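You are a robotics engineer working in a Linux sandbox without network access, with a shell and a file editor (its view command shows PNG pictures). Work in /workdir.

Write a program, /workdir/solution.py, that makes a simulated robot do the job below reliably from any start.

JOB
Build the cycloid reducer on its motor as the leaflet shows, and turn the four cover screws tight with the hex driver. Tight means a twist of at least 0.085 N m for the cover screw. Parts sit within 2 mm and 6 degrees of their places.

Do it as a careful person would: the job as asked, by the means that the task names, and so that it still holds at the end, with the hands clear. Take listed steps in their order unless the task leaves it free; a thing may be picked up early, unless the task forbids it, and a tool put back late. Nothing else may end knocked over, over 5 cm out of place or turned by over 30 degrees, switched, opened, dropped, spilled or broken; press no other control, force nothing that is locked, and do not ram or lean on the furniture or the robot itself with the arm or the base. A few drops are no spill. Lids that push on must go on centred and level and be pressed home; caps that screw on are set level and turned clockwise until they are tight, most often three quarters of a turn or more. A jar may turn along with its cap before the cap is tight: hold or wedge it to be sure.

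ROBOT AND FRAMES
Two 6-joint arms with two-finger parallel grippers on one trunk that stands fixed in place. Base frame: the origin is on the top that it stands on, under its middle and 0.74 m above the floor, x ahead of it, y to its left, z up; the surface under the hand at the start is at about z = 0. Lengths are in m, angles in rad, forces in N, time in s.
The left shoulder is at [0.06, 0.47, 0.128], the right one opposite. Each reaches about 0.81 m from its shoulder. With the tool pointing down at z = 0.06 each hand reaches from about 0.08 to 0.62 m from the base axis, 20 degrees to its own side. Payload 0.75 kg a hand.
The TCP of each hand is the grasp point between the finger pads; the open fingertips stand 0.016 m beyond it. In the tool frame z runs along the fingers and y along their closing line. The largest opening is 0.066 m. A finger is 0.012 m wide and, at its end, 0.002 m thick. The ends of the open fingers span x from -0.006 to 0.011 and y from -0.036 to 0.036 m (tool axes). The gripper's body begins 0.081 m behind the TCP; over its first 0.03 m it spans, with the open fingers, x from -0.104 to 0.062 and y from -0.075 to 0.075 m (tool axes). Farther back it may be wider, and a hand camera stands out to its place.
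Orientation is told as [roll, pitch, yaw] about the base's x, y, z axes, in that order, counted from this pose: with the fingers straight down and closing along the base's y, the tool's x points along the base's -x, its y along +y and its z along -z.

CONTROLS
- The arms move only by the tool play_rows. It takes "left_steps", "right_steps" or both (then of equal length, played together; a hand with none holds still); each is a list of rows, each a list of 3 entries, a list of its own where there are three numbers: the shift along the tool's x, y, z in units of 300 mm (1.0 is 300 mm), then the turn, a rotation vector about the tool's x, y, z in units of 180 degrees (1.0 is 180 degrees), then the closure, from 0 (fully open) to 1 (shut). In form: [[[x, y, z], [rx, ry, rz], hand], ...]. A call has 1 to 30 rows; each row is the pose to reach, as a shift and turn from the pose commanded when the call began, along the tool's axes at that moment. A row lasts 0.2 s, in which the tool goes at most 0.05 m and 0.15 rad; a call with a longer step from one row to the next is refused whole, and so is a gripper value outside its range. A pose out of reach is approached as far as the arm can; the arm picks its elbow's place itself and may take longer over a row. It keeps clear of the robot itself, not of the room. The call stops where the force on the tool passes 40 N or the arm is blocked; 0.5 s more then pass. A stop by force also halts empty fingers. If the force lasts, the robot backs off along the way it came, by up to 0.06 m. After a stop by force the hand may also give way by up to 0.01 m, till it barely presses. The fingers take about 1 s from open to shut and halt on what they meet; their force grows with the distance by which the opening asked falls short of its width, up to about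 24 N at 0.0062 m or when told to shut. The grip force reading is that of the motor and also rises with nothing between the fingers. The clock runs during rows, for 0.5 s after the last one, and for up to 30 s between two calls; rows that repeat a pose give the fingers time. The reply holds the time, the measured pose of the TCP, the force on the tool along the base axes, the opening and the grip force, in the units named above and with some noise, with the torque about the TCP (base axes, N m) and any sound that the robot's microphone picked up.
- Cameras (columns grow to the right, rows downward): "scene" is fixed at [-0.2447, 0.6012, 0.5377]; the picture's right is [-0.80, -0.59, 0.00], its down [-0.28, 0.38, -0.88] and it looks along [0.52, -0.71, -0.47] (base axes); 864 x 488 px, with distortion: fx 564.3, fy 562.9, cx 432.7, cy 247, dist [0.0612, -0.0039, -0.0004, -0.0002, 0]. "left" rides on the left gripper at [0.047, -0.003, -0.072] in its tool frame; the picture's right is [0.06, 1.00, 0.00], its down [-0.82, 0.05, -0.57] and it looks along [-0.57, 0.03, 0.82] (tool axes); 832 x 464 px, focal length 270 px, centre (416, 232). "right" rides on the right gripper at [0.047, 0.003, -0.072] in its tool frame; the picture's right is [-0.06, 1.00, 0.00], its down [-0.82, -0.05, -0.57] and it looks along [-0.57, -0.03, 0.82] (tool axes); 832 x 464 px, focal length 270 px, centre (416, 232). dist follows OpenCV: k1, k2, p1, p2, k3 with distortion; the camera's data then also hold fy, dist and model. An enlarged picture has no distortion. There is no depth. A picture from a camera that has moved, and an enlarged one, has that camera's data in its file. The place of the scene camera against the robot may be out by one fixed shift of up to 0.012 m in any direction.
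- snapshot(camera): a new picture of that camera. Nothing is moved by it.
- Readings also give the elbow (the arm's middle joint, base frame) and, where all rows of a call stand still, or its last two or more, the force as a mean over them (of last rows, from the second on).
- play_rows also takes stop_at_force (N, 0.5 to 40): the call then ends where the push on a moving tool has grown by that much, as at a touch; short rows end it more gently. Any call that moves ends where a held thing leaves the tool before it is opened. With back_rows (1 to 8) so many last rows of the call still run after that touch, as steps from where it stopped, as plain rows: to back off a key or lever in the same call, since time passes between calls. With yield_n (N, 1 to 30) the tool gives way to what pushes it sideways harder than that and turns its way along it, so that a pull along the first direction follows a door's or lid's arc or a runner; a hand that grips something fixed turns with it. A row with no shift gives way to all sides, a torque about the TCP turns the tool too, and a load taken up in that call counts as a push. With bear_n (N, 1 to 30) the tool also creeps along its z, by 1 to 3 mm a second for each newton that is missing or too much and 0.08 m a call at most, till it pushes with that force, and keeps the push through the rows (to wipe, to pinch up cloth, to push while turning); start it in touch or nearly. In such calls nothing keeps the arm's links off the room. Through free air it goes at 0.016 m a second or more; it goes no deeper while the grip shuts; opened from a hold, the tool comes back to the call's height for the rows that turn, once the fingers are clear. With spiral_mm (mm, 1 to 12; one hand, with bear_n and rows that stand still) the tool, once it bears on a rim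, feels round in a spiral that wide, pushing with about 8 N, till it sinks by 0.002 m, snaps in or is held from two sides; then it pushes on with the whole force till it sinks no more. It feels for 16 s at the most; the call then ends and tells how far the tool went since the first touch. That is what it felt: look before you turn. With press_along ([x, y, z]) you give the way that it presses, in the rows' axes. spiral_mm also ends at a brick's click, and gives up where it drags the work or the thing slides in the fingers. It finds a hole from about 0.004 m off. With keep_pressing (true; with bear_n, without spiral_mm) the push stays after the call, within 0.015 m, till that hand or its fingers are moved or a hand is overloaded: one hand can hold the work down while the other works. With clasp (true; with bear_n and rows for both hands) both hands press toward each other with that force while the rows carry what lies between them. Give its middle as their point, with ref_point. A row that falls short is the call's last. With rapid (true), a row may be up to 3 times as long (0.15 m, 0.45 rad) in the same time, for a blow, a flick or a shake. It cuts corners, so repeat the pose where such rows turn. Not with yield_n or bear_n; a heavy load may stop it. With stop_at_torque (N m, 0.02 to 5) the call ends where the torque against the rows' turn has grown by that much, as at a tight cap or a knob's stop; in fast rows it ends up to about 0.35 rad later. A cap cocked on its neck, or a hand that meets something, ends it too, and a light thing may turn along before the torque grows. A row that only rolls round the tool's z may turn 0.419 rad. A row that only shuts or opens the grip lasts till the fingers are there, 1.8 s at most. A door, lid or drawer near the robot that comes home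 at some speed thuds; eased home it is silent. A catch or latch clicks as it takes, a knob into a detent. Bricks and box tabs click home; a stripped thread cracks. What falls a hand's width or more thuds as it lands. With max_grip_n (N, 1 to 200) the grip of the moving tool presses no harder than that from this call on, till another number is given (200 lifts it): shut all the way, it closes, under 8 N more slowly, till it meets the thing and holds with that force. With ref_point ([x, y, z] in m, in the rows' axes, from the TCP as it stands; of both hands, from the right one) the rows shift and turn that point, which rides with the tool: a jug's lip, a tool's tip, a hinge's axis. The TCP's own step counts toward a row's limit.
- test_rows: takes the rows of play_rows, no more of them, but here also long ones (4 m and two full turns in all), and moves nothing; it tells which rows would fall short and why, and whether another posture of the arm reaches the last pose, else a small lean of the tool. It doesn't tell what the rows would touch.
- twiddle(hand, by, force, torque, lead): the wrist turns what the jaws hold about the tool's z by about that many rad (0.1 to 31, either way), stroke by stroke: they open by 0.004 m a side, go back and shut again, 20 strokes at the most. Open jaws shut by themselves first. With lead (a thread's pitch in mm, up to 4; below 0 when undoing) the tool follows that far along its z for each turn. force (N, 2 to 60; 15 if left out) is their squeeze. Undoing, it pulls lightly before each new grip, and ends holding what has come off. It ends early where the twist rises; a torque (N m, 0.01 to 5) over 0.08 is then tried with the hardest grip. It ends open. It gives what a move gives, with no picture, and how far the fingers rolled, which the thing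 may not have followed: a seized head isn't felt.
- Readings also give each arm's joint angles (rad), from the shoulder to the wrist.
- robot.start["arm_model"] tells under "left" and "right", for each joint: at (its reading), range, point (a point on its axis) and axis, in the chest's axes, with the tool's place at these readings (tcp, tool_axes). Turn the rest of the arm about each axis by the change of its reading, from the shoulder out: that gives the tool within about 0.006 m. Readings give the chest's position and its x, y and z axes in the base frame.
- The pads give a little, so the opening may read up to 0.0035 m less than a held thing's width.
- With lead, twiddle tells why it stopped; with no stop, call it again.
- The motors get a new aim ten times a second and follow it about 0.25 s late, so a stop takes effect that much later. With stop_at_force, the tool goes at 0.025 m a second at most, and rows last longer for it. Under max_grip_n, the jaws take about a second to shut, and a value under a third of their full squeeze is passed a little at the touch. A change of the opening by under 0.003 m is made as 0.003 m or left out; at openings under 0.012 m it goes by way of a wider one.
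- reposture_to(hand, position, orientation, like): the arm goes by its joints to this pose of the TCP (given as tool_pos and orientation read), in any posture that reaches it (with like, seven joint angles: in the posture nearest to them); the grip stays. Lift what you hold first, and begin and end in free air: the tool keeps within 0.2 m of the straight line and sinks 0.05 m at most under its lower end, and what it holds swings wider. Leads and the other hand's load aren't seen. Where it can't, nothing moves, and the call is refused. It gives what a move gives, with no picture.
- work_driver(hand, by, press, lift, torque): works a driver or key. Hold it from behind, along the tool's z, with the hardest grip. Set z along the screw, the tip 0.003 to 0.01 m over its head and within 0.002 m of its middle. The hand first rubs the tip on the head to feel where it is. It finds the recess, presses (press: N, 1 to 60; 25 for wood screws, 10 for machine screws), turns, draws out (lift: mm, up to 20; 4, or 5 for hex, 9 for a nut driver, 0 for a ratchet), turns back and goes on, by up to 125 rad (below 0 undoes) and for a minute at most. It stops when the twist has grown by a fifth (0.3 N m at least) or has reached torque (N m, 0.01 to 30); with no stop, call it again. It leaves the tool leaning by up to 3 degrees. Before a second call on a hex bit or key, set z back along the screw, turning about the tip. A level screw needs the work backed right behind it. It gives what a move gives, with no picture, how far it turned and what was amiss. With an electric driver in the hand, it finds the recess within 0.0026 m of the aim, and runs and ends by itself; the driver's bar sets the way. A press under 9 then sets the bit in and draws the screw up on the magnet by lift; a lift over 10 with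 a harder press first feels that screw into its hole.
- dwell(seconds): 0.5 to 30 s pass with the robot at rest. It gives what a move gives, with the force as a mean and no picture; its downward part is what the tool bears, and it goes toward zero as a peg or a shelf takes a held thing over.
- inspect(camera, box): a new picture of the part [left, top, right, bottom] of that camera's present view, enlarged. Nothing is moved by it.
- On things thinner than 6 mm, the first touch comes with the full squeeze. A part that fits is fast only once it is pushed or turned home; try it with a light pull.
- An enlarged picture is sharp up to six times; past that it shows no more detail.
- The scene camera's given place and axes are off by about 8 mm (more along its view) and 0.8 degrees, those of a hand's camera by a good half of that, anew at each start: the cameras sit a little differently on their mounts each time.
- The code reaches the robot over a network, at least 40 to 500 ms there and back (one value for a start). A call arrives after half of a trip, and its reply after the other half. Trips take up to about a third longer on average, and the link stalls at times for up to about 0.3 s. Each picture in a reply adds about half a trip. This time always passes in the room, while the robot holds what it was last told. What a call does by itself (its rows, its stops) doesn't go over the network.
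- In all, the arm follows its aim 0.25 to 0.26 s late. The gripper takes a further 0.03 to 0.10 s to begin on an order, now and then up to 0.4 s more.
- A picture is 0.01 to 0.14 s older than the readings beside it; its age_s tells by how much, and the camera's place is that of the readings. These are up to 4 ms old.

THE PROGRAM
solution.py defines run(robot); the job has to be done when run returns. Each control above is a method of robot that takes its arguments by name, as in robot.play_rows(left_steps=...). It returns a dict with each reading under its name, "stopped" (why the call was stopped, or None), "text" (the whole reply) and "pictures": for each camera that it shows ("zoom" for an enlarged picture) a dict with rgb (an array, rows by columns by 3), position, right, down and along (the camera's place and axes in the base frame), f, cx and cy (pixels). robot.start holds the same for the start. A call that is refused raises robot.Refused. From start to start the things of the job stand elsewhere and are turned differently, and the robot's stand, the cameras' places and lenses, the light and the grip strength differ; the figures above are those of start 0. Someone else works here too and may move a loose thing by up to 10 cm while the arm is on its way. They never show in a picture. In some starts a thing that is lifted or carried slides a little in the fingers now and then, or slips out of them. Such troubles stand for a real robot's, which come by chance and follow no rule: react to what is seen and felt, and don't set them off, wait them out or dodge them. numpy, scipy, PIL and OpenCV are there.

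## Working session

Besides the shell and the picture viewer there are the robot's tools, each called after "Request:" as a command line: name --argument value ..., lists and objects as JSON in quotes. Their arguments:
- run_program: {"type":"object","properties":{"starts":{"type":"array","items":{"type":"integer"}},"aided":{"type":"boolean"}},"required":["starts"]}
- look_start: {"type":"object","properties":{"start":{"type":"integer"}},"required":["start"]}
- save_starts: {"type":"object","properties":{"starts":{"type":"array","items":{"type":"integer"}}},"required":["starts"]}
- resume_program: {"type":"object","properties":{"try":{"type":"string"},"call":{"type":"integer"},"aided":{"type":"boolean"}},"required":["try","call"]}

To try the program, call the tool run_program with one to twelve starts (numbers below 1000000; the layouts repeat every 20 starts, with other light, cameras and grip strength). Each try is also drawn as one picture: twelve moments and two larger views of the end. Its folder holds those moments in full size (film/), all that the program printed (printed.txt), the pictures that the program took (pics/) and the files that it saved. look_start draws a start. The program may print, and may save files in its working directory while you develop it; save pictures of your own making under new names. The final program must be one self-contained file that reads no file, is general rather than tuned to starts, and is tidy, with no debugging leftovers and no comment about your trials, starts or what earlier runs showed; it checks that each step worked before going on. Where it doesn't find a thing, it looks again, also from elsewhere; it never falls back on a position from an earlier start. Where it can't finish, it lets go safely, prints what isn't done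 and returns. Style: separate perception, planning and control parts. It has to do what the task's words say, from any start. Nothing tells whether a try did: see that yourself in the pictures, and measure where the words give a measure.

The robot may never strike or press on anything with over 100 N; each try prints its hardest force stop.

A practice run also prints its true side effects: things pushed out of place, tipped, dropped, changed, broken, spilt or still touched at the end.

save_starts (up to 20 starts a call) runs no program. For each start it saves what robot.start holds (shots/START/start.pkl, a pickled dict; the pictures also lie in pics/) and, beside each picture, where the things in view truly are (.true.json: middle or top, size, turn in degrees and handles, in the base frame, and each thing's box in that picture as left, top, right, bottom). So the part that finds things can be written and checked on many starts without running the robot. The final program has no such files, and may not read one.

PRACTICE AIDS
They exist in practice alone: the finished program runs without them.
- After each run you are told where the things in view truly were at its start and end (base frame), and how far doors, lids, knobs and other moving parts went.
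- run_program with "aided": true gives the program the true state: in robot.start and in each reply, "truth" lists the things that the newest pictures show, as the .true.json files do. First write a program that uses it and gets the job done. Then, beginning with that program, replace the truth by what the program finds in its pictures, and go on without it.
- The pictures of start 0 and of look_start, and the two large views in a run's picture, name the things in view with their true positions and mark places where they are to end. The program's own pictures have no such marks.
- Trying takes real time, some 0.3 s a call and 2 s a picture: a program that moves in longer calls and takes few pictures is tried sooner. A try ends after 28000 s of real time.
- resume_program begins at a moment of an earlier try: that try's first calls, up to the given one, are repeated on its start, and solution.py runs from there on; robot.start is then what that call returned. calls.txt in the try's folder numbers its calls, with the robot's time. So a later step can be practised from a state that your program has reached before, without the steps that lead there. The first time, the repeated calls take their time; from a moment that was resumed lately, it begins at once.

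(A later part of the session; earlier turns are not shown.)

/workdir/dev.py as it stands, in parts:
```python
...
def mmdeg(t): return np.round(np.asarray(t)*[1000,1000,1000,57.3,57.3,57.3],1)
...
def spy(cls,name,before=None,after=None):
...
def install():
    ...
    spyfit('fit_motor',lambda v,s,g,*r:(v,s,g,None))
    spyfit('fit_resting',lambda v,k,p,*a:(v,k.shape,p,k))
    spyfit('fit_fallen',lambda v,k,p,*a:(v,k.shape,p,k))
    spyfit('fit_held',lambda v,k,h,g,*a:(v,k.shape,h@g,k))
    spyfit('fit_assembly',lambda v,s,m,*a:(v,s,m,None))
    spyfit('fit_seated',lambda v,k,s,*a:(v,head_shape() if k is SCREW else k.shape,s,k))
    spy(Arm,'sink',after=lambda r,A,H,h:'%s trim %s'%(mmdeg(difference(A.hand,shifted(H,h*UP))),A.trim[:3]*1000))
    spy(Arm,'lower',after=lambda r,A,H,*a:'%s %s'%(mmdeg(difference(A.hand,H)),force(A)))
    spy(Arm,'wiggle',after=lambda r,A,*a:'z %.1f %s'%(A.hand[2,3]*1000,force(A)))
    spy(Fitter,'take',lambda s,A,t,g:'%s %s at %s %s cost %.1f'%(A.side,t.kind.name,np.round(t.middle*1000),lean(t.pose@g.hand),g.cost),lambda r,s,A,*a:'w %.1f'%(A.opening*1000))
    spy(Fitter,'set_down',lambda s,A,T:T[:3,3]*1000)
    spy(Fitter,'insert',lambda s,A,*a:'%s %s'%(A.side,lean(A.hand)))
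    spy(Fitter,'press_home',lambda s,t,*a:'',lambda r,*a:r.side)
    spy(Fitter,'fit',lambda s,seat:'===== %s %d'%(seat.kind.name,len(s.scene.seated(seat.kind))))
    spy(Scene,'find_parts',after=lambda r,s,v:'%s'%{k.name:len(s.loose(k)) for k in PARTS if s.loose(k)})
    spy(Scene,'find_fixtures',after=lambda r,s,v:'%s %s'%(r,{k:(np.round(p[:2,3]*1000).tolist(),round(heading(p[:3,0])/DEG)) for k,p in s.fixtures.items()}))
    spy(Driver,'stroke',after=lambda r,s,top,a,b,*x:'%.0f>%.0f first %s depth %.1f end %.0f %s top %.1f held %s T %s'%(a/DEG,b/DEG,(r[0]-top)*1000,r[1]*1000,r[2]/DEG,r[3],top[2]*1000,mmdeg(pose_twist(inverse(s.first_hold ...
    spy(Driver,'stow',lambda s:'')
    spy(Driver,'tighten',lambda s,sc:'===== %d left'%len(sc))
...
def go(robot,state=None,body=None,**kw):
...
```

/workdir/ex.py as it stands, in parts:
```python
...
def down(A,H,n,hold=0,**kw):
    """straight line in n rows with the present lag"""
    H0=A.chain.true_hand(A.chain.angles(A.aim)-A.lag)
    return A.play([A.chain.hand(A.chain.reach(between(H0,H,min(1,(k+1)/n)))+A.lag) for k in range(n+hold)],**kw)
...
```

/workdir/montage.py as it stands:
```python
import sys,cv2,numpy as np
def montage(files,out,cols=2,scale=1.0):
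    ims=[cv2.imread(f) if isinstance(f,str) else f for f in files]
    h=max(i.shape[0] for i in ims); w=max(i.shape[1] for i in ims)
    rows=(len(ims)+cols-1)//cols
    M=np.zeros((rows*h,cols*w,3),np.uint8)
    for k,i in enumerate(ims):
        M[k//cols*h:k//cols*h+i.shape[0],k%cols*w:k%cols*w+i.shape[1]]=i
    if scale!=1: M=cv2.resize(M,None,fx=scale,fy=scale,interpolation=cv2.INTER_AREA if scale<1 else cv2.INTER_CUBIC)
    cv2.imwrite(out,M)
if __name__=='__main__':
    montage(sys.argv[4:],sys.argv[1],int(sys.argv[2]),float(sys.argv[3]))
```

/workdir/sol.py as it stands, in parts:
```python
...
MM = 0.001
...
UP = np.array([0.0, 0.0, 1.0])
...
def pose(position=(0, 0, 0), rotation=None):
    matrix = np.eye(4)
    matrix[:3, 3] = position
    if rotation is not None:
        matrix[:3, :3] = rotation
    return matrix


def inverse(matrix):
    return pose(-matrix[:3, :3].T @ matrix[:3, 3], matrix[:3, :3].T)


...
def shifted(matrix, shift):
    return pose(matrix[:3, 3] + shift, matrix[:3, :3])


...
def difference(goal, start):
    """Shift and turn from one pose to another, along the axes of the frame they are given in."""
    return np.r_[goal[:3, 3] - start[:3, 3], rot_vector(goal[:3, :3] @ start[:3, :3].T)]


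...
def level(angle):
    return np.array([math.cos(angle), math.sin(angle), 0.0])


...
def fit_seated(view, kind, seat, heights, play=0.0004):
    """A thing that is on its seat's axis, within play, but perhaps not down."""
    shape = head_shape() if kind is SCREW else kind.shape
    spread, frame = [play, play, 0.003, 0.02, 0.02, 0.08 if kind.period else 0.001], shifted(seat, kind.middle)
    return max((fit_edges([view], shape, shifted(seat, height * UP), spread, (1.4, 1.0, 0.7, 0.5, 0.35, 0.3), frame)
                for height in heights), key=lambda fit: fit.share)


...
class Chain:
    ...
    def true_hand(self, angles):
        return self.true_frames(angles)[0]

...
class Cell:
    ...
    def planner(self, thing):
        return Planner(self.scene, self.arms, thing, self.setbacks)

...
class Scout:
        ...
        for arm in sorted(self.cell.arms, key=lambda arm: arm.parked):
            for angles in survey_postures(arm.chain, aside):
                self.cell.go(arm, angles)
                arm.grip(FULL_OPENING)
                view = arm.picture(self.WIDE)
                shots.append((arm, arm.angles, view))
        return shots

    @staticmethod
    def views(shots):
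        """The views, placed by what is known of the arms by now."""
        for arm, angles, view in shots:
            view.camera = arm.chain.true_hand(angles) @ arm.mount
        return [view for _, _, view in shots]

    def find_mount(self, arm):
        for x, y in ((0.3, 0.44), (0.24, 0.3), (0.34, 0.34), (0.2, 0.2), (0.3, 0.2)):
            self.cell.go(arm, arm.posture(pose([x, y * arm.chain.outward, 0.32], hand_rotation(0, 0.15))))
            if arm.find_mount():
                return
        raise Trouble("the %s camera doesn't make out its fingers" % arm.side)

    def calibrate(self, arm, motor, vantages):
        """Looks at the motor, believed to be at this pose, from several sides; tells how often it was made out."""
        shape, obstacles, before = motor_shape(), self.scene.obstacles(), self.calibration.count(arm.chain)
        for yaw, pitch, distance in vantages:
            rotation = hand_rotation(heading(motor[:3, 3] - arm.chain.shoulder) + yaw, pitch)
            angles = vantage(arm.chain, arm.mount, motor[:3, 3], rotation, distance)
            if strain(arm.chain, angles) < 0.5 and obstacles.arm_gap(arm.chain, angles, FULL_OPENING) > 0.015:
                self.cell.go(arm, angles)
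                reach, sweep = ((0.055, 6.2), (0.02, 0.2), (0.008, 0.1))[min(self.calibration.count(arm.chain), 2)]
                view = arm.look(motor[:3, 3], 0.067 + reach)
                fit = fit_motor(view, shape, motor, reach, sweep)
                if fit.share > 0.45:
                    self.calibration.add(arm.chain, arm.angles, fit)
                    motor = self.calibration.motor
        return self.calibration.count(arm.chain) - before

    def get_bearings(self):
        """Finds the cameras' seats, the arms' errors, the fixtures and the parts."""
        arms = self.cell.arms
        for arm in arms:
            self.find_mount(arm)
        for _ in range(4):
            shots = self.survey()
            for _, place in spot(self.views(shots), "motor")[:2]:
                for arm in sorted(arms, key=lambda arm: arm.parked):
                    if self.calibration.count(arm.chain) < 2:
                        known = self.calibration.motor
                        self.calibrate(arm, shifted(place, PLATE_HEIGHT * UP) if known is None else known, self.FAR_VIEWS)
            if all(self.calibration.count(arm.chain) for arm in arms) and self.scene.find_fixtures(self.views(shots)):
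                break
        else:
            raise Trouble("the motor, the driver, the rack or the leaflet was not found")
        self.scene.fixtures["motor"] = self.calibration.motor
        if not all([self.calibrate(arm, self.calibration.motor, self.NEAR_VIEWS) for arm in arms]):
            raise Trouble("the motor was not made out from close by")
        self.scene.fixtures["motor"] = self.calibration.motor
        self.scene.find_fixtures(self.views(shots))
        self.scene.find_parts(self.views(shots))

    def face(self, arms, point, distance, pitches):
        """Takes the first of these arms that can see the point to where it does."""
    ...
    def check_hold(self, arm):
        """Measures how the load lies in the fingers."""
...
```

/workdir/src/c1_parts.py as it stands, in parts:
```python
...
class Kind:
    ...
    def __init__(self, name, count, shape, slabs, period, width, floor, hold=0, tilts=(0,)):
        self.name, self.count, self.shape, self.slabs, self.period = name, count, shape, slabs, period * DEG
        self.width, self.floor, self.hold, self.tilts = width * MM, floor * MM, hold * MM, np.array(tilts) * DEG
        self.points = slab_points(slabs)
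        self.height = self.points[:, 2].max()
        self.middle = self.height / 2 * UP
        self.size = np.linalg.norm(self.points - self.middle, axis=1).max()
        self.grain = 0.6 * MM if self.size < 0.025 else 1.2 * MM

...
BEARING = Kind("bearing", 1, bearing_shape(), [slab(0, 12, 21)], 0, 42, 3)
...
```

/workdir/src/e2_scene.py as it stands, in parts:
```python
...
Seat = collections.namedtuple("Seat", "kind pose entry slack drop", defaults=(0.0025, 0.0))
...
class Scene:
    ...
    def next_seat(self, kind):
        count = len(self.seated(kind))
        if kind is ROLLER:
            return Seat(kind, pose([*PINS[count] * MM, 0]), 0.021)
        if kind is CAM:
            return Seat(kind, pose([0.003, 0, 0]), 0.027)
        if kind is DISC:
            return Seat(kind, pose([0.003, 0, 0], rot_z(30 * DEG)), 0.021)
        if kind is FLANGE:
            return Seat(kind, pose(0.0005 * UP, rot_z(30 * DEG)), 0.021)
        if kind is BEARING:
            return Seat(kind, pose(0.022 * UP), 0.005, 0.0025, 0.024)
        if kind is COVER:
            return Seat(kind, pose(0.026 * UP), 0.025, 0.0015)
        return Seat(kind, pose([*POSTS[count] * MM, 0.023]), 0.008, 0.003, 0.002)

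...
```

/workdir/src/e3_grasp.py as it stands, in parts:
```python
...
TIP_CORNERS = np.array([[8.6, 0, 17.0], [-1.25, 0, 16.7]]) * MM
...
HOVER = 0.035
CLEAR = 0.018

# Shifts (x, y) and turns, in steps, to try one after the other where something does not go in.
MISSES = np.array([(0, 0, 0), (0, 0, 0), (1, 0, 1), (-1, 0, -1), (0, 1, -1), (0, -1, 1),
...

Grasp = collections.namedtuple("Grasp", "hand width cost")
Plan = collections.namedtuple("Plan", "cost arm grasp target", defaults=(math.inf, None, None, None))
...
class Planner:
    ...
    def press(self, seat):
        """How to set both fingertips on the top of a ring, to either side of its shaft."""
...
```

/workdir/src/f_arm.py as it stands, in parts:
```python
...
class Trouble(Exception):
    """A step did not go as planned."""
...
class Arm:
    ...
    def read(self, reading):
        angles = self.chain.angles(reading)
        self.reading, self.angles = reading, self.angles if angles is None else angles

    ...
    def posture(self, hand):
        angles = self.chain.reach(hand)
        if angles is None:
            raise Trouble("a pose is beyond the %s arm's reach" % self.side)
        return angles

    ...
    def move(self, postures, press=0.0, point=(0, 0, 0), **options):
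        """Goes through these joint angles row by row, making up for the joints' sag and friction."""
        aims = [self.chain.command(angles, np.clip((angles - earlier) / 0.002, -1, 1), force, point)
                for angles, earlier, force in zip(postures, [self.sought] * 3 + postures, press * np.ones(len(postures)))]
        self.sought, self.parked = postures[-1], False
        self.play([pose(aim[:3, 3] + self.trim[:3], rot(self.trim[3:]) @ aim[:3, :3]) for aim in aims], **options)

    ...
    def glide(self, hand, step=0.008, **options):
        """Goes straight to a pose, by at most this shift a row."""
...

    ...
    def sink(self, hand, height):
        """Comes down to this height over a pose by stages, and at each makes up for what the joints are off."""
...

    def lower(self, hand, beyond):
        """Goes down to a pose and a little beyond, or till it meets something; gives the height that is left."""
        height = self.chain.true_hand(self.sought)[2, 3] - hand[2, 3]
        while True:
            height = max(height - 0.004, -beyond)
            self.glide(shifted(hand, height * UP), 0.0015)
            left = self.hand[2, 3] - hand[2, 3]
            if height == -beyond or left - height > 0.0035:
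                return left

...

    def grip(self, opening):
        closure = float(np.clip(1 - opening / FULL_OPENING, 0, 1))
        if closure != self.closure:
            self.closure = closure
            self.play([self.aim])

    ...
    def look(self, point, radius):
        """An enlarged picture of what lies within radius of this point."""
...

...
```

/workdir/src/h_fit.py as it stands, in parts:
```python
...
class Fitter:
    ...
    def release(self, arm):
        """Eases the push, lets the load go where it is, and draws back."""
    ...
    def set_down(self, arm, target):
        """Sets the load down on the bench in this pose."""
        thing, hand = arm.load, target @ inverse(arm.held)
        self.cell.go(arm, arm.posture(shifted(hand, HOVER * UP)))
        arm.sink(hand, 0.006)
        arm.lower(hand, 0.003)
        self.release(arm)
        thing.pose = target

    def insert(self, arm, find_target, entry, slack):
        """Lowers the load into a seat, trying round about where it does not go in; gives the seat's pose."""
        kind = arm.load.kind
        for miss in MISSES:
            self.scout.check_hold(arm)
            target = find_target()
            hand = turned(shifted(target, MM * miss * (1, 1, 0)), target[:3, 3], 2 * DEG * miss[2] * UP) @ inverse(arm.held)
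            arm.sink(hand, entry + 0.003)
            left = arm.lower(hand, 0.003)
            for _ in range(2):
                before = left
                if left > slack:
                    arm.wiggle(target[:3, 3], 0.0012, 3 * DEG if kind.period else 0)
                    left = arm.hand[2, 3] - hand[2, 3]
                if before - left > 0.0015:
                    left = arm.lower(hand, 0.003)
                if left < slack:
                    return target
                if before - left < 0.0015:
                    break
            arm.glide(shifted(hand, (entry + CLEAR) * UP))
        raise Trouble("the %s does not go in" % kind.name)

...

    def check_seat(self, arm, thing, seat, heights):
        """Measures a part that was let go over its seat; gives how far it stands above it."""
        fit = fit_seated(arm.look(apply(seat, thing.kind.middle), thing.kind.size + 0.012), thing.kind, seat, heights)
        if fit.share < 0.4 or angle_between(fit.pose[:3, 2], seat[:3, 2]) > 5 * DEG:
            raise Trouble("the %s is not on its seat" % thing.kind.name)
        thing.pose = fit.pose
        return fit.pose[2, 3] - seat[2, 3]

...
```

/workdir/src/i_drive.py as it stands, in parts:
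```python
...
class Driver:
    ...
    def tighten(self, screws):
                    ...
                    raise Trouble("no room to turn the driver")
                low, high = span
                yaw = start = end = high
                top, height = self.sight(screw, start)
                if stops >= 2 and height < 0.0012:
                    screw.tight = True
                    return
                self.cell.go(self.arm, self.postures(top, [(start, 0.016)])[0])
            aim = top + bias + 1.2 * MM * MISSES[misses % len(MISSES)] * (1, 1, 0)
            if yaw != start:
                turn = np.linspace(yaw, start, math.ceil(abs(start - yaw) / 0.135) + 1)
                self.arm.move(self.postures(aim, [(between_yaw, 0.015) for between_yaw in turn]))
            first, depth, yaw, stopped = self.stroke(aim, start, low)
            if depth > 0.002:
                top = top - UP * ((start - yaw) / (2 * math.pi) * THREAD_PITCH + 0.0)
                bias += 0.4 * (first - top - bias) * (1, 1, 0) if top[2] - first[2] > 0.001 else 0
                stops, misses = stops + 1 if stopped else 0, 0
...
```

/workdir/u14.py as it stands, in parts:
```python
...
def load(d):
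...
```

```bash
cd /workdir && for s in 0 1 3 5; do echo == $s; sed -n '/===== bearing/,/===== cover/p' runs/042_start$s/log.txt | grep -v "_assembly\|_held_" | cut -c1-130 | tail -n +8 | head -24; done
```

```text
== 0
[535 766s]  insert right lean 1
[540 770s]   sink -> [-0.1 -0.4  0.1  0.2 -0.1 -0.2] trim [-0.2  1.2  2. ]
[543 773s]   lower -> [ 0.   0.1  2.8  0.4 -0.1 -0.1] F[2.4, 1.8, 14.8]
[544 779s]   wiggle -> z 128.8 F[-5.1, -8.8, 1.9]
[550 784s]   sink -> [-0.2  0.  -1.2  0.2 -0.1 -0.1] trim [-0.1  0.4  0.8]
[553 788s]   lower -> [ 0.   0.   2.7  0.4 -0.3 -0.1] F[1.3, 2.6, 14.6]
[554 793s]   wiggle -> z 128.7 F[-5.5, -6.2, 3.1]
[560 799s]   sink -> [-0.8  0.4 -1.2 -0.1  0.2 -0. ] trim [1.1 0.2 1.5]
[563 802s]   lower -> [-1.   0.1  2.7  0.2  0.   0.1] F[0.2, 0.9, 13.7]
[564 808s]   wiggle -> z 128.6 F[-4.6, -6.8, 5.4]
[570 813s]   sink -> [-0.  -0.  -3.2  0.3 -0.   0. ] trim [-0.7  0.5  2.5]
[573 817s]   lower -> [ 0.3 -0.7  2.6  0.4 -0.1 -0. ] F[0.8, 1.5, 13.1]
[574 822s]   wiggle -> z 128.3 F[-3.2, -4.2, 2.7]
[580 828s]   sink -> [-0.1  0.3  0.3  0.2  0.  -0.3] trim [0.5 1.6 2.2]
[582 831s]   lower -> [ 0.1  0.2  3.8  0.2  0.  -0.2] F[0.7, 2.3, 12.9]
[583 836s]   wiggle -> z 129.6 F[-6.2, -7.3, -0.2]
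[589 841s]   sink -> [ 0.7  0.3  5.2  0.6 -0.3  0.1] trim [-0.7  1.  -0.3]
[590 843s]   lower -> [ 0.7  0.1 12.9  0.8 -0.5  0.1] F[2.0, 2.2, 16.8]
[591 848s]   wiggle -> z 128.4 F[-3.8, -4.5, -2.1]
[593 850s]   lower -> [-0.2  0.7  2.2  0.5 -0.2  0.2] F[0.5, 2.8, 16.1]
[597 854s]  107_seated_bearing 0.81/442 [ 0.3 -0.7 26.2  0.8  0.3 -0. ] true-err [-2.9  1.7 -1. ] tilt 1 0.1s
[597 854s]  press_home 
[600 857s]   108_seated_bearing 0.82/442 [ 0.5 -0.6 26.4  0.6  0.2 -0. ] true-err [-2.6  1.8 -0.8] tilt 1 0.0s
[603 861s]   sink -> [ 0.2 -0.4 -1.3 -0.   0.  -0.2] trim [-0.2  0.8  1.2]
== 1
[519 698s]  096_fallen_bearing 0.74/442 [ 0.1  0.5 -2.   0.1  0.1  0. ] true-err [10.8 -2.1 -2. ] tilt 0 0.0s
[519 698s]  take right bearing at [ 309. -141.    4.] lean 12 cost 0.2
[522 700s]   097_resting_bearing 0.72/422 [-0.6  0.2  0.6  0.   0.1  0. ] true-err [10.3 -1.8 -1.4] tilt 0 0.0s
[525 704s]   sink -> [ 1.2  0.3  0.9  0.1 -0.3  0. ] trim [0.7 0.3 0.1]
[529 708s]   lower -> [ 0.4  0.3  0.1 -0.  -0.1 -0.3] F[-0.2, 0.2, -1.1]
[531 712s]  take -> w 41.0
[533 715s]  insert right lean 11
[538 719s]   sink -> [-0.1 -0.4 -0.2 -0.2  0.1  0.1] trim [-0.5  0.4  1.6]
[541 722s]   lower -> [ 0.2  1.1  2.6  0.6 -0.3 -0. ] F[6.2, 12.6, 8.8]
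[542 728s]   wiggle -> z 127.7 F[-7.4, -14.8, -1.6]
[546 731s]  101_seated_bearing 0.81/422 [ 0.1 -0.2 25.9 -0.4  0.3  0. ] true-err [11.5 -1.9 -0.8] tilt 2 0.1s
[546 731s]  press_home 
[550 741s]   102_seated_bearing 0.88/442 [ 0.4  0.  25.6 -1.8  0.5  0. ] true-err [11.8 -1.7 -1.1] tilt 2 0.0s
[553 745s]   sink -> [ 0.5  1.3 -2.6  0.1  0.  -0.2] trim [ 0.6 -0.5 -0.1]
[555 748s]   lower -> [ 1.1  0.1 25.6 -0.2  0.  -0.2] F[1.7, -3.0, 11.6]
[569 763s]   TEXT play_rows stopped in row 1 (left hand): the force on the tool passed its limit at 40 N (the readings are from af
[570 765s]  press_home -> left
[571 765s]  103_seated_bearing 0.69/442 [ 0.3 -0.4 -1.1 -0.  -0.   0. ] true-err [11.7 -2.1 -0.7] tilt 0 0.1s
[571 765s] fit ===== cover 0
== 3
[548 900s]  insert right lean 11
[553 905s]   sink -> [-0.8  0.6 -2.3  0.   0.1 -0.2] trim [ 0.5 -0.8  1.8]
[556 909s]   lower -> [-0.5  0.2  2.9  0.7 -0.3  0. ] F[3.8, 5.6, 11.7]
[557 914s]   wiggle -> z 126.7 F[-8.6, -12.6, 0.2]
[563 921s]   sink -> [-0.8  2.   4.6  1.  -0.3  0.3] trim [ 1.2 -2.2  0.6]
[564 922s]   lower -> [-1.1  3.6 12.1  1.4 -0.5  0.4] F[4.4, 8.9, 12.9]
[565 928s]   wiggle -> z 126.5 F[-6.7, -9.6, -4.7]
[567 931s]   lower -> [-0.3  0.6  2.   0.5 -0.1  0.1] F[3.0, 6.2, 11.2]
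[571 935s]  114_seated_bearing 0.49/422 [-0.2  1.  25.  -1.7 -0.4 -0. ] true-err [-8.6 -1.  -2. ] tilt 7 0.1s
[571 935s]  press_home 
[575 945s]   115_seated_bearing 0.25/442 [-0.7  0.5 23.4  1.8  0.3  0. ] true-err [-9.1 -1.6 -3.6] tilt 7 0.0s
[578 950s]   sink -> [ 0.4  0.1  2.9 -0.3 -0.1 -0. ] trim [-0.5  0.4  0.6]
[580 953s]   lower -> [ 1.2 -0.6 28.  -0.7 -0.4  0.1] F[4.1, -6.9, 9.6]
[588 964s]   TEXT play_rows stopped in row 15 (left hand): the force on the tool passed its limit at 40 N (the readings are from a
[589 967s]  press_home -> left
[590 967s]  116_seated_bearing 0.57/442 [0.  0.3 2.  0.1 2.5 0. ] true-err [-8.3 -0.8 -0. ] tilt 3 0.1s
[590 967s]  press_home 
[593 970s]   117_seated_bearing 0.56/441 [-0.1  0.7  1.8  0.8  2.7  0. ] true-err [-8.4 -0.4 -0.1] tilt 3 0.0s
[596 975s]   sink -> [-0.1 -0.6  0.1 -0.1 -0.   0.2] trim [0.3 0.5 1. ]
[598 978s]   lower -> [-0.2  0.2  2.8 -0.2 -0.3  0.1] F[0.1, -0.2, 4.2]
[608 989s]  press_home -> left
[609 989s]  118_seated_bearing 0.58/442 [-0.2  0.7 -0.3 -0.4  0.2 -0. ] true-err [-8.6 -0.4 -0.3] tilt 0 0.0s
[609 989s] fit ===== cover 0
== 5
[480 780s]  insert right lean 12
[485 785s]   sink -> [-0.4 -0.1 -3.2 -0.2  0.2 -0.1] trim [-0.1 -0.1  1. ]
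[488 789s]   lower -> [-0.4 -0.4  2.5  0.3  0.2 -0.3] F[5.0, 7.1, 10.1]
[489 794s]   wiggle -> z 130.0 F[-10.1, -12.9, 1.7]
[495 801s]   sink -> [ 0.1 -0.4 -0.1  0.   0.2 -0.1] trim [-0.3  0.1  1. ]
[498 805s]   lower -> [-0.3 -0.5  2.8  0.4 -0.2 -0.4] F[4.5, 5.1, 11.0]
[499 810s]   wiggle -> z 129.9 F[-11.2, -13.2, 2.9]
[505 817s]   sink -> [-0.6  0.4 -0.4 -0.2  0.2 -0.1] trim [0.4 0.3 2.2]
[508 821s]   lower -> [-1.3  0.2  2.8  0.3 -0.2 -0. ] F[4.3, 5.9, 10.0]
[509 826s]   wiggle -> z 130.3 F[-10.1, -13.1, 2.6]
[515 833s]   sink -> [ 0.1 -0.4  0.5  0.1  0.  -0.2] trim [-1.1  0.8  1.9]
[518 837s]   lower -> [ 0.4 -0.1  2.7  0.4 -0.  -0.2] F[5.2, 5.7, 10.6]
[519 843s]   wiggle -> z 130.0 F[-4.9, -6.8, 5.0]
[525 850s]   sink -> [-0.3 -0.5 -3.8 -0.2 -0.   0.2] trim [0.2 0.4 2.5]
[528 854s]   lower -> [-0.7 -0.5  2.9  0.1  0.   0.1] F[3.6, 4.0, 10.7]
[529 859s]   wiggle -> z 130.4 F[-10.3, -13.0, 1.8]
[535 866s]   sink -> [-0.4  0.5 -1.  -0.2  0.2  0.2] trim [-0.5 -0.   2.4]
[538 870s]   lower -> [-0.4  0.2  3.   0.3 -0.1 -0. ] F[6.4, 6.8, 10.4]
[539 876s]   wiggle -> z 130.0 F[-9.8, -11.8, 1.5]
[545 883s]   sink -> [ 0.7  0.8  4.7  0.5 -0.2 -0.4] trim [-0.9  0.5 -2. ]
[546 884s]   lower -> [ 1.1  1.4 12.2  0.7 -0.4 -0.2] F[5.3, 4.9, 10.9]
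[547 890s]   wiggle -> z 138.3 F[-0.9, -1.4, 7.7]
[553 896s]   sink -> [-0.6  0.6  4.1  0.3  0.   0.1] trim [ 0.4 -0.1  0.6]
[554 897s]   lower -> [-0.2  1.2 12.2  0.8 -0.4 -0.1] F[0.6, 0.8, 11.0]
```

```bash
cd /workdir && python3 montage.py v/m.png 2 0.8 runs/042_start3/fits/085_seated_cam.jpg runs/042_start0/fits/077_seated_cam.jpg runs/042_start3/fits/099_seated_disc.jpg runs/042_start0/fits/083_seated_disc.jpg
```

```text
(no output)
```

View /workdir/v/m.png

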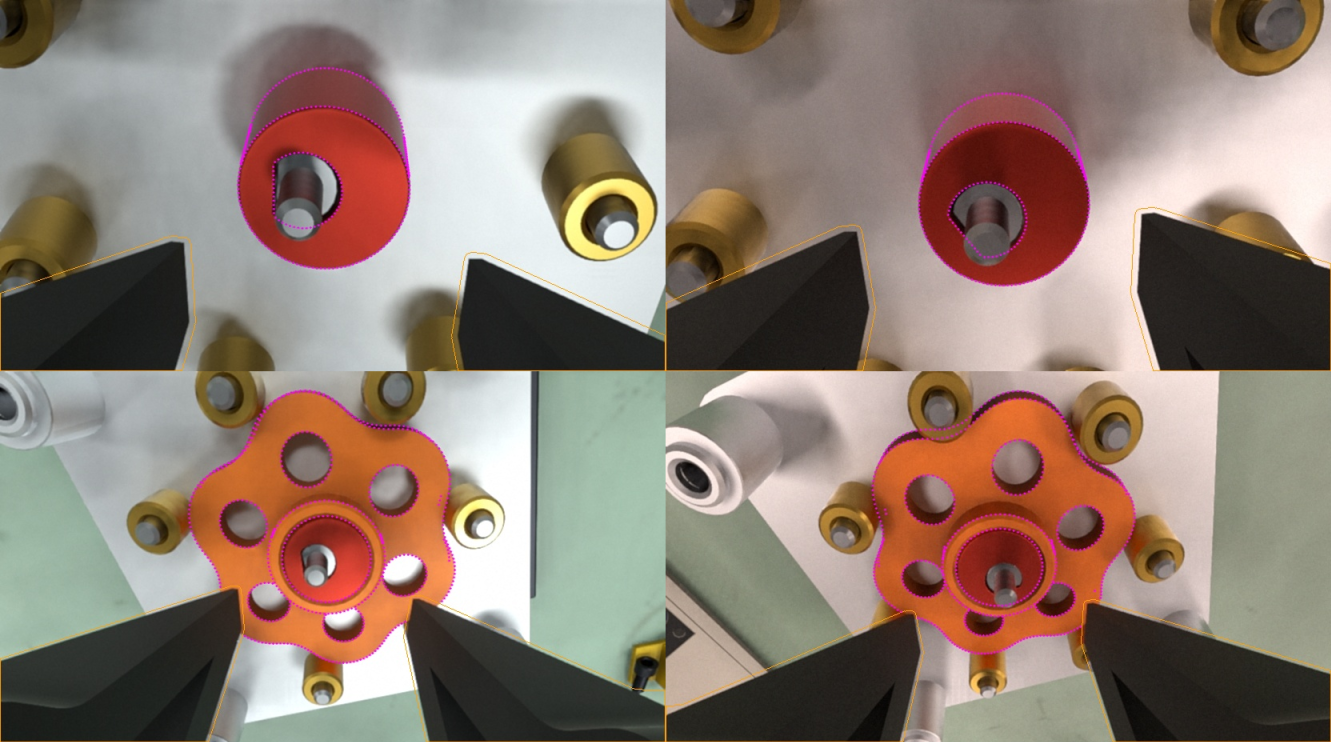

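```bash
cd /workdir && python3 - <<'E'
import re
p='src/f_arm.py';s=open(p).read()
a=s.index('    def lower(self');b=s.index('    def grip(self')
s=s[:a]+'''    def height_over(self, hand):
        return self.hand[2, 3] - hand[2, 3]

    def lower(self, hand, beyond=0.0):
        """Goes down to a pose, or that much beyond, or till it meets something; gives the height that is left."""
        height = min(self.chain.true_hand(self.sought)[2, 3] - hand[2, 3], self.height_over(hand) + 0.001)
        while True:
            height = max(height - 0.003, -beyond)
            self.glide(shifted(hand, height * UP), 0.001)
            if height == -beyond or self.height_over(hand) - height > 0.0022:
                return self.height_over(hand)

    def circle(self, hand, point, radius, force):
        """Circles over a pose, at the present height, while this point of the hand presses straight down."""
        middle = shifted(hand, (self.height_over(hand) - 0.001) * UP)
        sizes = np.r_[np.linspace(0.3, 1, 6), np.ones(6), np.linspace(1, 0, 8)]
        self.move([self.posture(shifted(middle, size * radius * level(0.8 * k))) for k, size in enumerate(sizes)],
                  force, point)
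        return self.height_over(hand)

    def push(self, hand, point, most):
        """Presses this point of the hand down toward a pose, the harder the less it gives."""
        force = 8
        with contextlib.suppress(Stopped):
            while force <= most:
                before = self.height_over(hand)
                self.glide(shifted(hand, max(before - 0.003, 0) * UP), 0.001, press=force, point=point)
                force += 4 if before - self.height_over(hand) < 0.0015 else 0

'''+s[b:]
open(p,'w').write(s)

p='src/h_fit.py';s=open(p).read()
a=s.index('    def insert(self');b=s.index('    def check_seat(self')
s=s[:a]+'''    @staticmethod
    def coax(arm, hand, slack):
        """Lowers the load to this pose of the hand, circling where it catches; tells whether it got there."""
        left, tries = arm.lower(hand), 0
        while left > slack and tries < 2:
            before, tries = left, tries + 1
            left = arm.circle(hand, arm.held[:3, 3], (0.002 + 0.0005 * tries), arm.load.kind.bears * (0.4 + 0.6 * tries))
            if before - left > 0.002:
                left, tries = arm.lower(hand), 0
        return left <= slack

    def insert(self, arm, find_target, entry, slack):
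        """Lowers the load into a seat, trying round about where it does not go in; gives the seat's pose."""
        for miss in MISSES:
            self.scout.check_hold(arm)
            target = find_target()
            hand = shifted(target, miss) @ inverse(arm.held)
            arm.sink(hand, entry + 0.003)
            if self.coax(arm, hand, slack):
                return target
            arm.glide(shifted(hand, (entry + CLEAR) * UP))
        raise Trouble("the %s does not go in" % arm.load.kind.name)

    @staticmethod
    def press_on(arm, seat):
        """Centres the ring in the fingers on the end of its shaft and pushes it down."""
        hand = seat @ inverse(arm.held)
        arm.circle(hand, arm.held[:3, 3], 0.002, 6)
        arm.push(hand, arm.held[:3, 3], 28)

    def press_home(self, thing, seat):
        """Pushes a ring down its shaft with both fingertips; gives the arm that did it."""
        plan = self.cell.planner(thing).press(seat)
        if plan.arm is None:
            raise Trouble("no arm can press the %s" % thing.kind.name)
        arm, left = plan.arm, thing.pose[2, 3] - seat[2, 3]
        self.cell.go(arm, arm.posture(shifted(plan.target @ plan.grasp.hand, (left + HOVER) * UP)))
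        arm.grip(plan.grasp.width)
        seen = fit_seated(arm.look(thing.middle, 0.03), thing.kind, seat, [left], 0.002)
        hand = pose([*seen.pose[:2, 3], seat[2, 3]], plan.target[:3, :3]) @ plan.grasp.hand
        arm.sink(hand, left + 0.004)
        arm.lower(hand)
        arm.push(hand, TIP_CORNERS.mean(0), 32)
        arm.glide(shifted(hand, (arm.height_over(hand) + HOVER) * UP), 0.005)
        return arm

'''+s[b:]
s=s.replace('''        self.release(arm)
        home = shifted(target, -seat.drop * UP)
        height = self.check_seat(arm, thing, home, np.arange(0, seat.drop + 0.005, 0.002))
''','''        if seat.kind is BEARING:
            self.press_on(arm, target)
        self.release(arm)
        home = shifted(target, -seat.drop * UP)
        height = self.check_seat(arm, thing, home, np.arange(0, seat.drop + seat.slack + 0.002, 0.002))
''')
s=s.replace("arm.lower(hand, 0.003)\n        self.release","arm.lower(hand, 0.002)\n        self.release")
open(p,'w').write(s)

p='src/e3_grasp.py';s=open(p).read()
a=s.index('# Shifts (x, y) and turns');b=s.index('Grasp = collections')
s=s[:a]+'''# Shifts to try one after the other where something does not go in.
MISSES = [0 * UP] * 2 + [(0.001 + 0.0001 * k) * level(2.4 * k) for k in range(7)]

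'''+s[b:]
open(p,'w').write(s)
p='src/e2_scene.py';s=open(p).read()
s=s.replace("Seat(kind, pose(0.022 * UP), 0.005, 0.0025, 0.024)","Seat(kind, pose(0.022 * UP), 0.029, 0.031)")
open(p,'w').write(s)
p='src/c1_parts.py';s=open(p).read()
s=s.replace("        self.grain = 0.6 * MM if","        self.bears = 5.0\n        self.grain = 0.6 * MM if")
open(p,'w').write(s)
p='src/i_drive.py';s=open(p).read()
s=s.replace("1.2 * MM * MISSES[misses % len(MISSES)] * (1, 1, 0)","MISSES[misses % len(MISSES)]")
open(p,'w').write(s)
p='dev.py';s=open(p).read()
s=s.replace("""    spy(Arm,'wiggle',after=lambda r,A,*a:'z %.1f %s'%(A.hand[2,3]*1000,force(A)))""",
"""    spy(Arm,'circle',after=lambda r,A,H,*a:'%s %s %s'%(mmdeg(difference(A.hand,H)),force(A),a[1:]))
    spy(Arm,'push',after=lambda r,A,H,*a:'%s %s'%(mmdeg(difference(A.hand,H)),force(A)))""")
s=s.replace("""    spy(Fitter,'set_down'""","""    spy(Fitter,'release',after=lambda r,*a:'')
    spy(Fitter,'set_down'""") if 0 else s
open(p,'w').write(s)
E
python3 build.py; ls runs/042_start*/fits | grep -i screw | head -60; for s in 0 1 3 5; do echo == $s; sed -n '/===== screw/,$p' runs/042_start$s/log.txt | cut -c1-140 | head -24; done
```

```text
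116_fallen_screw.jpg
116_fallen_screw.pkl
117_fallen_screw.jpg
117_fallen_screw.pkl
118_resting_screw.jpg
118_resting_screw.pkl
119_fallen_screw.jpg
119_fallen_screw.pkl
110_fallen_screw.jpg
110_fallen_screw.pkl
125_fallen_screw.jpg
125_fallen_screw.pkl
121_fallen_screw.jpg
121_fallen_screw.pkl
122_fallen_screw.jpg
122_fallen_screw.pkl
123_resting_screw.jpg
123_resting_screw.pkl
124_held_screw.jpg
124_held_screw.pkl
125_held_screw.jpg
125_held_screw.pkl
126_held_screw.jpg
126_held_screw.pkl
128_held_screw.jpg
128_held_screw.pkl
129_held_screw.jpg
129_held_screw.pkl
131_seated_screw.jpg
131_seated_screw.pkl
132_fallen_screw.jpg
132_fallen_screw.pkl
== 0
[655 928s] fit ===== screw 0
[658 932s]  116_fallen_screw 0.51/194 [-0.2  1.2 -2.9  0.   0.1  5. ] true-err [-1.4  2.  -2.4] tilt 81 0.1s
[658 932s] TROUBLE Trouble('the screw is not where it was seen')
[685 966s] find_parts -> {'screw': 4}
[685 966s] fit ===== screw 0
[688 974s]  117_fallen_screw 0.66/184 [-0.   0.8 -2.6  0.   0.1  4.9] true-err [-1.   1.4 -2.1] tilt 81 0.1s
[688 974s]  take right screw at [ 148. -161.    2.] lean 0 cost 0.0
[692 983s]   118_resting_screw 0.59/192 [-1.5 -0.2 -0.9  0.   0.1  0.1] true-err [-2.5  1.2 -3. ] tilt 81 0.0s
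[695 987s]   sink -> [ 0.1 -0.5  0.   0.1  0.   0.1] trim [ 0.4 -0.3 -0.1]
[699 992s]   lower -> [ 0.1 -0.3  0.5  0.1  0.1  0.1] F[-0.6, -5.1, 4.8]
[701 994s]  take -> w 8.7
[701 994s]  set_down [189.4  25.4   2.9]
[705 1001s]   sink -> [ 0.8  0.7  1.6  0.4 -0.2 -0.2] trim [-0.   0.7  0.2]
[708 1004s]   lower -> [ 0.4 -0.1 -3.1 -0.2 -0.1  0.1] F[-0.3, -3.2, 1.0]
[714 1015s]  119_fallen_screw 0.59/188 [ 1.2  1.4 -2.3 -0.1  0.1 -0.2] true-err [-2.8  1.4 -1.8] tilt 81 0.1s
[714 1015s] Traceback (most recent call last):
  File "/workdir/dev.py", line 109, in go
    if state is None: sol.run(robot)
                      ~~~~~~~^^^^^^^
  File "/workdir/sol.py", line 2031, in run
    job.build()
    ~~~~~~~~~^^
  File "/workdir/sol.py", line 2009, in build
    self.persist(lambda: self.fit_next(kind), 10)
== 1
[607 811s] fit ===== screw 0
[610 818s]  110_fallen_screw 0.63/188 [-1.7  1.9 -1.8 -0.1 -0.1 -1.6] true-err [10.6 -0.7 -1.2] tilt 81 0.1s
[610 818s] Traceback (most recent call last):
  File "/workdir/dev.py", line 109, in go
    if state is None: sol.run(robot)
                      ~~~~~~~^^^^^^^
  File "/workdir/sol.py", line 2031, in run
    job.build()
    ~~~~~~~~~^^
  File "/workdir/sol.py", line 2009, in build
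    self.persist(lambda: self.fit_next(kind), 10)
    ~~~~~~~~~~~~^^^^^^^^^^^^^^^^^^^^^^^^^^^^^^^^^
  File "/workdir/dev.py", line 103, in persist
    return oldp(s,step,tries)
  File "/workdir/sol.py", line 1967, in persist
    return step()
  File "/workdir/sol.py", line 2009, in <lambda>
    self.persist(lambda: self.fit_next(kind), 10)
                         ~~~~~~~~~~~~~^^^^^^
  File "/workdir/sol.py", line 2002, in fit_next
    self.fitter.fit(self.scene.next_seat(kind))
    ~~~~~~~~~~~~~~~^^^^^^^^^^^^^^^^^^^^^^^^^^^^
  File "/workdir/dev.py", line 62, in f
    try: r=old(*a,**kw)
== 3
[644 1041s] fit ===== screw 0
[648 1052s]  125_fallen_screw 0.66/182 [-0.2 -1.9 -2.6  0.1 -0.1 -5.1] true-err [-8.5 -1.3 -2.1] tilt 81 0.1s
[648 1052s] Traceback (most recent call last):
  File "/workdir/dev.py", line 109, in go
    if state is None: sol.run(robot)
                      ~~~~~~~^^^^^^^
  File "/workdir/sol.py", line 2031, in run
    job.build()
    ~~~~~~~~~^^
  File "/workdir/sol.py", line 2009, in build
    self.persist(lambda: self.fit_next(kind), 10)
    ~~~~~~~~~~~~^^^^^^^^^^^^^^^^^^^^^^^^^^^^^^^^^
  File "/workdir/dev.py", line 103, in persist
    return oldp(s,step,tries)
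  File "/workdir/sol.py", line 1967, in persist
    return step()
  File "/workdir/sol.py", line 2009, in <lambda>
    self.persist(lambda: self.fit_next(kind), 10)
                         ~~~~~~~~~~~~~^^^^^^
  File "/workdir/sol.py", line 2002, in fit_next
    self.fitter.fit(self.scene.next_seat(kind))
    ~~~~~~~~~~~~~~~^^^^^^^^^^^^^^^^^^^^^^^^^^^^
  File "/workdir/dev.py", line 62, in f
    try: r=old(*a,**kw)
== 5
[616 990s] fit ===== screw 0
[620 1000s]  121_fallen_screw 0.52/188 [ 0.5 -0.8 -1.4  0.1  0.1  4.7] true-err [ 4.1  2.2 -0.9] tilt 81 0.1s
[620 1000s] TROUBLE Trouble('the screw is not where it was seen')
[647 1038s] find_parts -> {'screw': 4}
[647 1038s] fit ===== screw 0
[651 1050s]  122_fallen_screw 0.61/204 [1.2 0.5 1.  0.  0.1 5.2] true-err [4.7 2.8 1.5] tilt 81 0.1s
[651 1050s]  take left screw at [263.  59.   5.] lean 40 cost 0.0
[654 1058s]   123_resting_screw 0.94/147 [ 0.7 -0.9 -3.  -0.  -0.  -0.6] true-err [ 5.3  1.9 -1.5] tilt 81 0.0s
[657 1063s]   sink -> [-0.1 -1.   0.4  0.   0.1 -0.4] trim [ 0.7 -0.4 -0.3]
[661 1068s]   lower -> [ 0.4 -0.7  2.1 -0.4 -0.3  0.1] F[-3.9, 5.8, 12.0]
[663 1071s]  take -> w 8.5
[664 1071s]  124_held_screw 0.46/52 [ 0.4 -0.4 -0.4 -1.8 -3.9  0.2] true-err [ 6.6  2.  -2.1] tilt 81 0.0s
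[664 1071s]  125_held_screw 0.56/90 [-6.4  4.3 -0.9  6.1 12.9 -0.2] true-err [-0.2  6.7 -2.6] tilt 81 0.0s
[666 1080s]  insert left lean 27
[667 1080s]   126_held_screw 0.75/40 [1.4 3.6 2.8 1.8 0.4 0. ] true-err [7.1 3.5 7.9] tilt 14 0.0s
[668 1080s]   127_assembly 0.51/301 [ 0.4 -0.2  0.9  0.1  0.4  0.1]  0.2s
[671 1085s]   sink -> [ 1.4 -0.5  3.8 -0.4 -0.4  0.1] trim [-0.2 -0.1 -1. ]
[672 1086s]   lower -> [ 1.4 -0.4 14.8 -0.6 -0.5  0.1] F[8.9, -11.0, 4.2]
[673 1092s]   wiggle -> z 111.1 F[-3.1, 4.4, -1.4]
[675 1095s]   lower -> [ 1.8  0.7  5.4 -0.3 -0.5 -0. ] F[9.0, -10.9, 8.3]
[676 1100s]   wiggle -> z 110.9 F[1.5, -1.2, 6.3]
[678 1102s]   128_held_screw 0.66/62 [-1.7  0.5 -1.2  0.5 -0.5 -0.1] true-err [5.6 4.3 6. ] tilt 0 0.0s
[678 1102s]   129_held_screw 1.00/58 [-1.6  0.4 -9.5 -1.4 -0.2  0. ] true-err [ 5.7  4.2 -2.3] tilt 0 0.0s
[679 1102s]   130_assembly 0.62/282 [ 0.1  0.2 -0.  -0.6 -0.7  0.3]  0.2s
```

```bash
cd /workdir && python3 montage.py v/m.png 3 0.7 runs/042_start0/fits/116_fallen_screw.jpg runs/042_start0/fits/118_resting_screw.jpg runs/042_start1/fits/110_fallen_screw.jpg runs/042_start5/fits/12{2,3,4,5,6,8,9}*screw.jpg runs/042_start5/fits/13{0,1}*.jpg
```

```text
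(no output)
```

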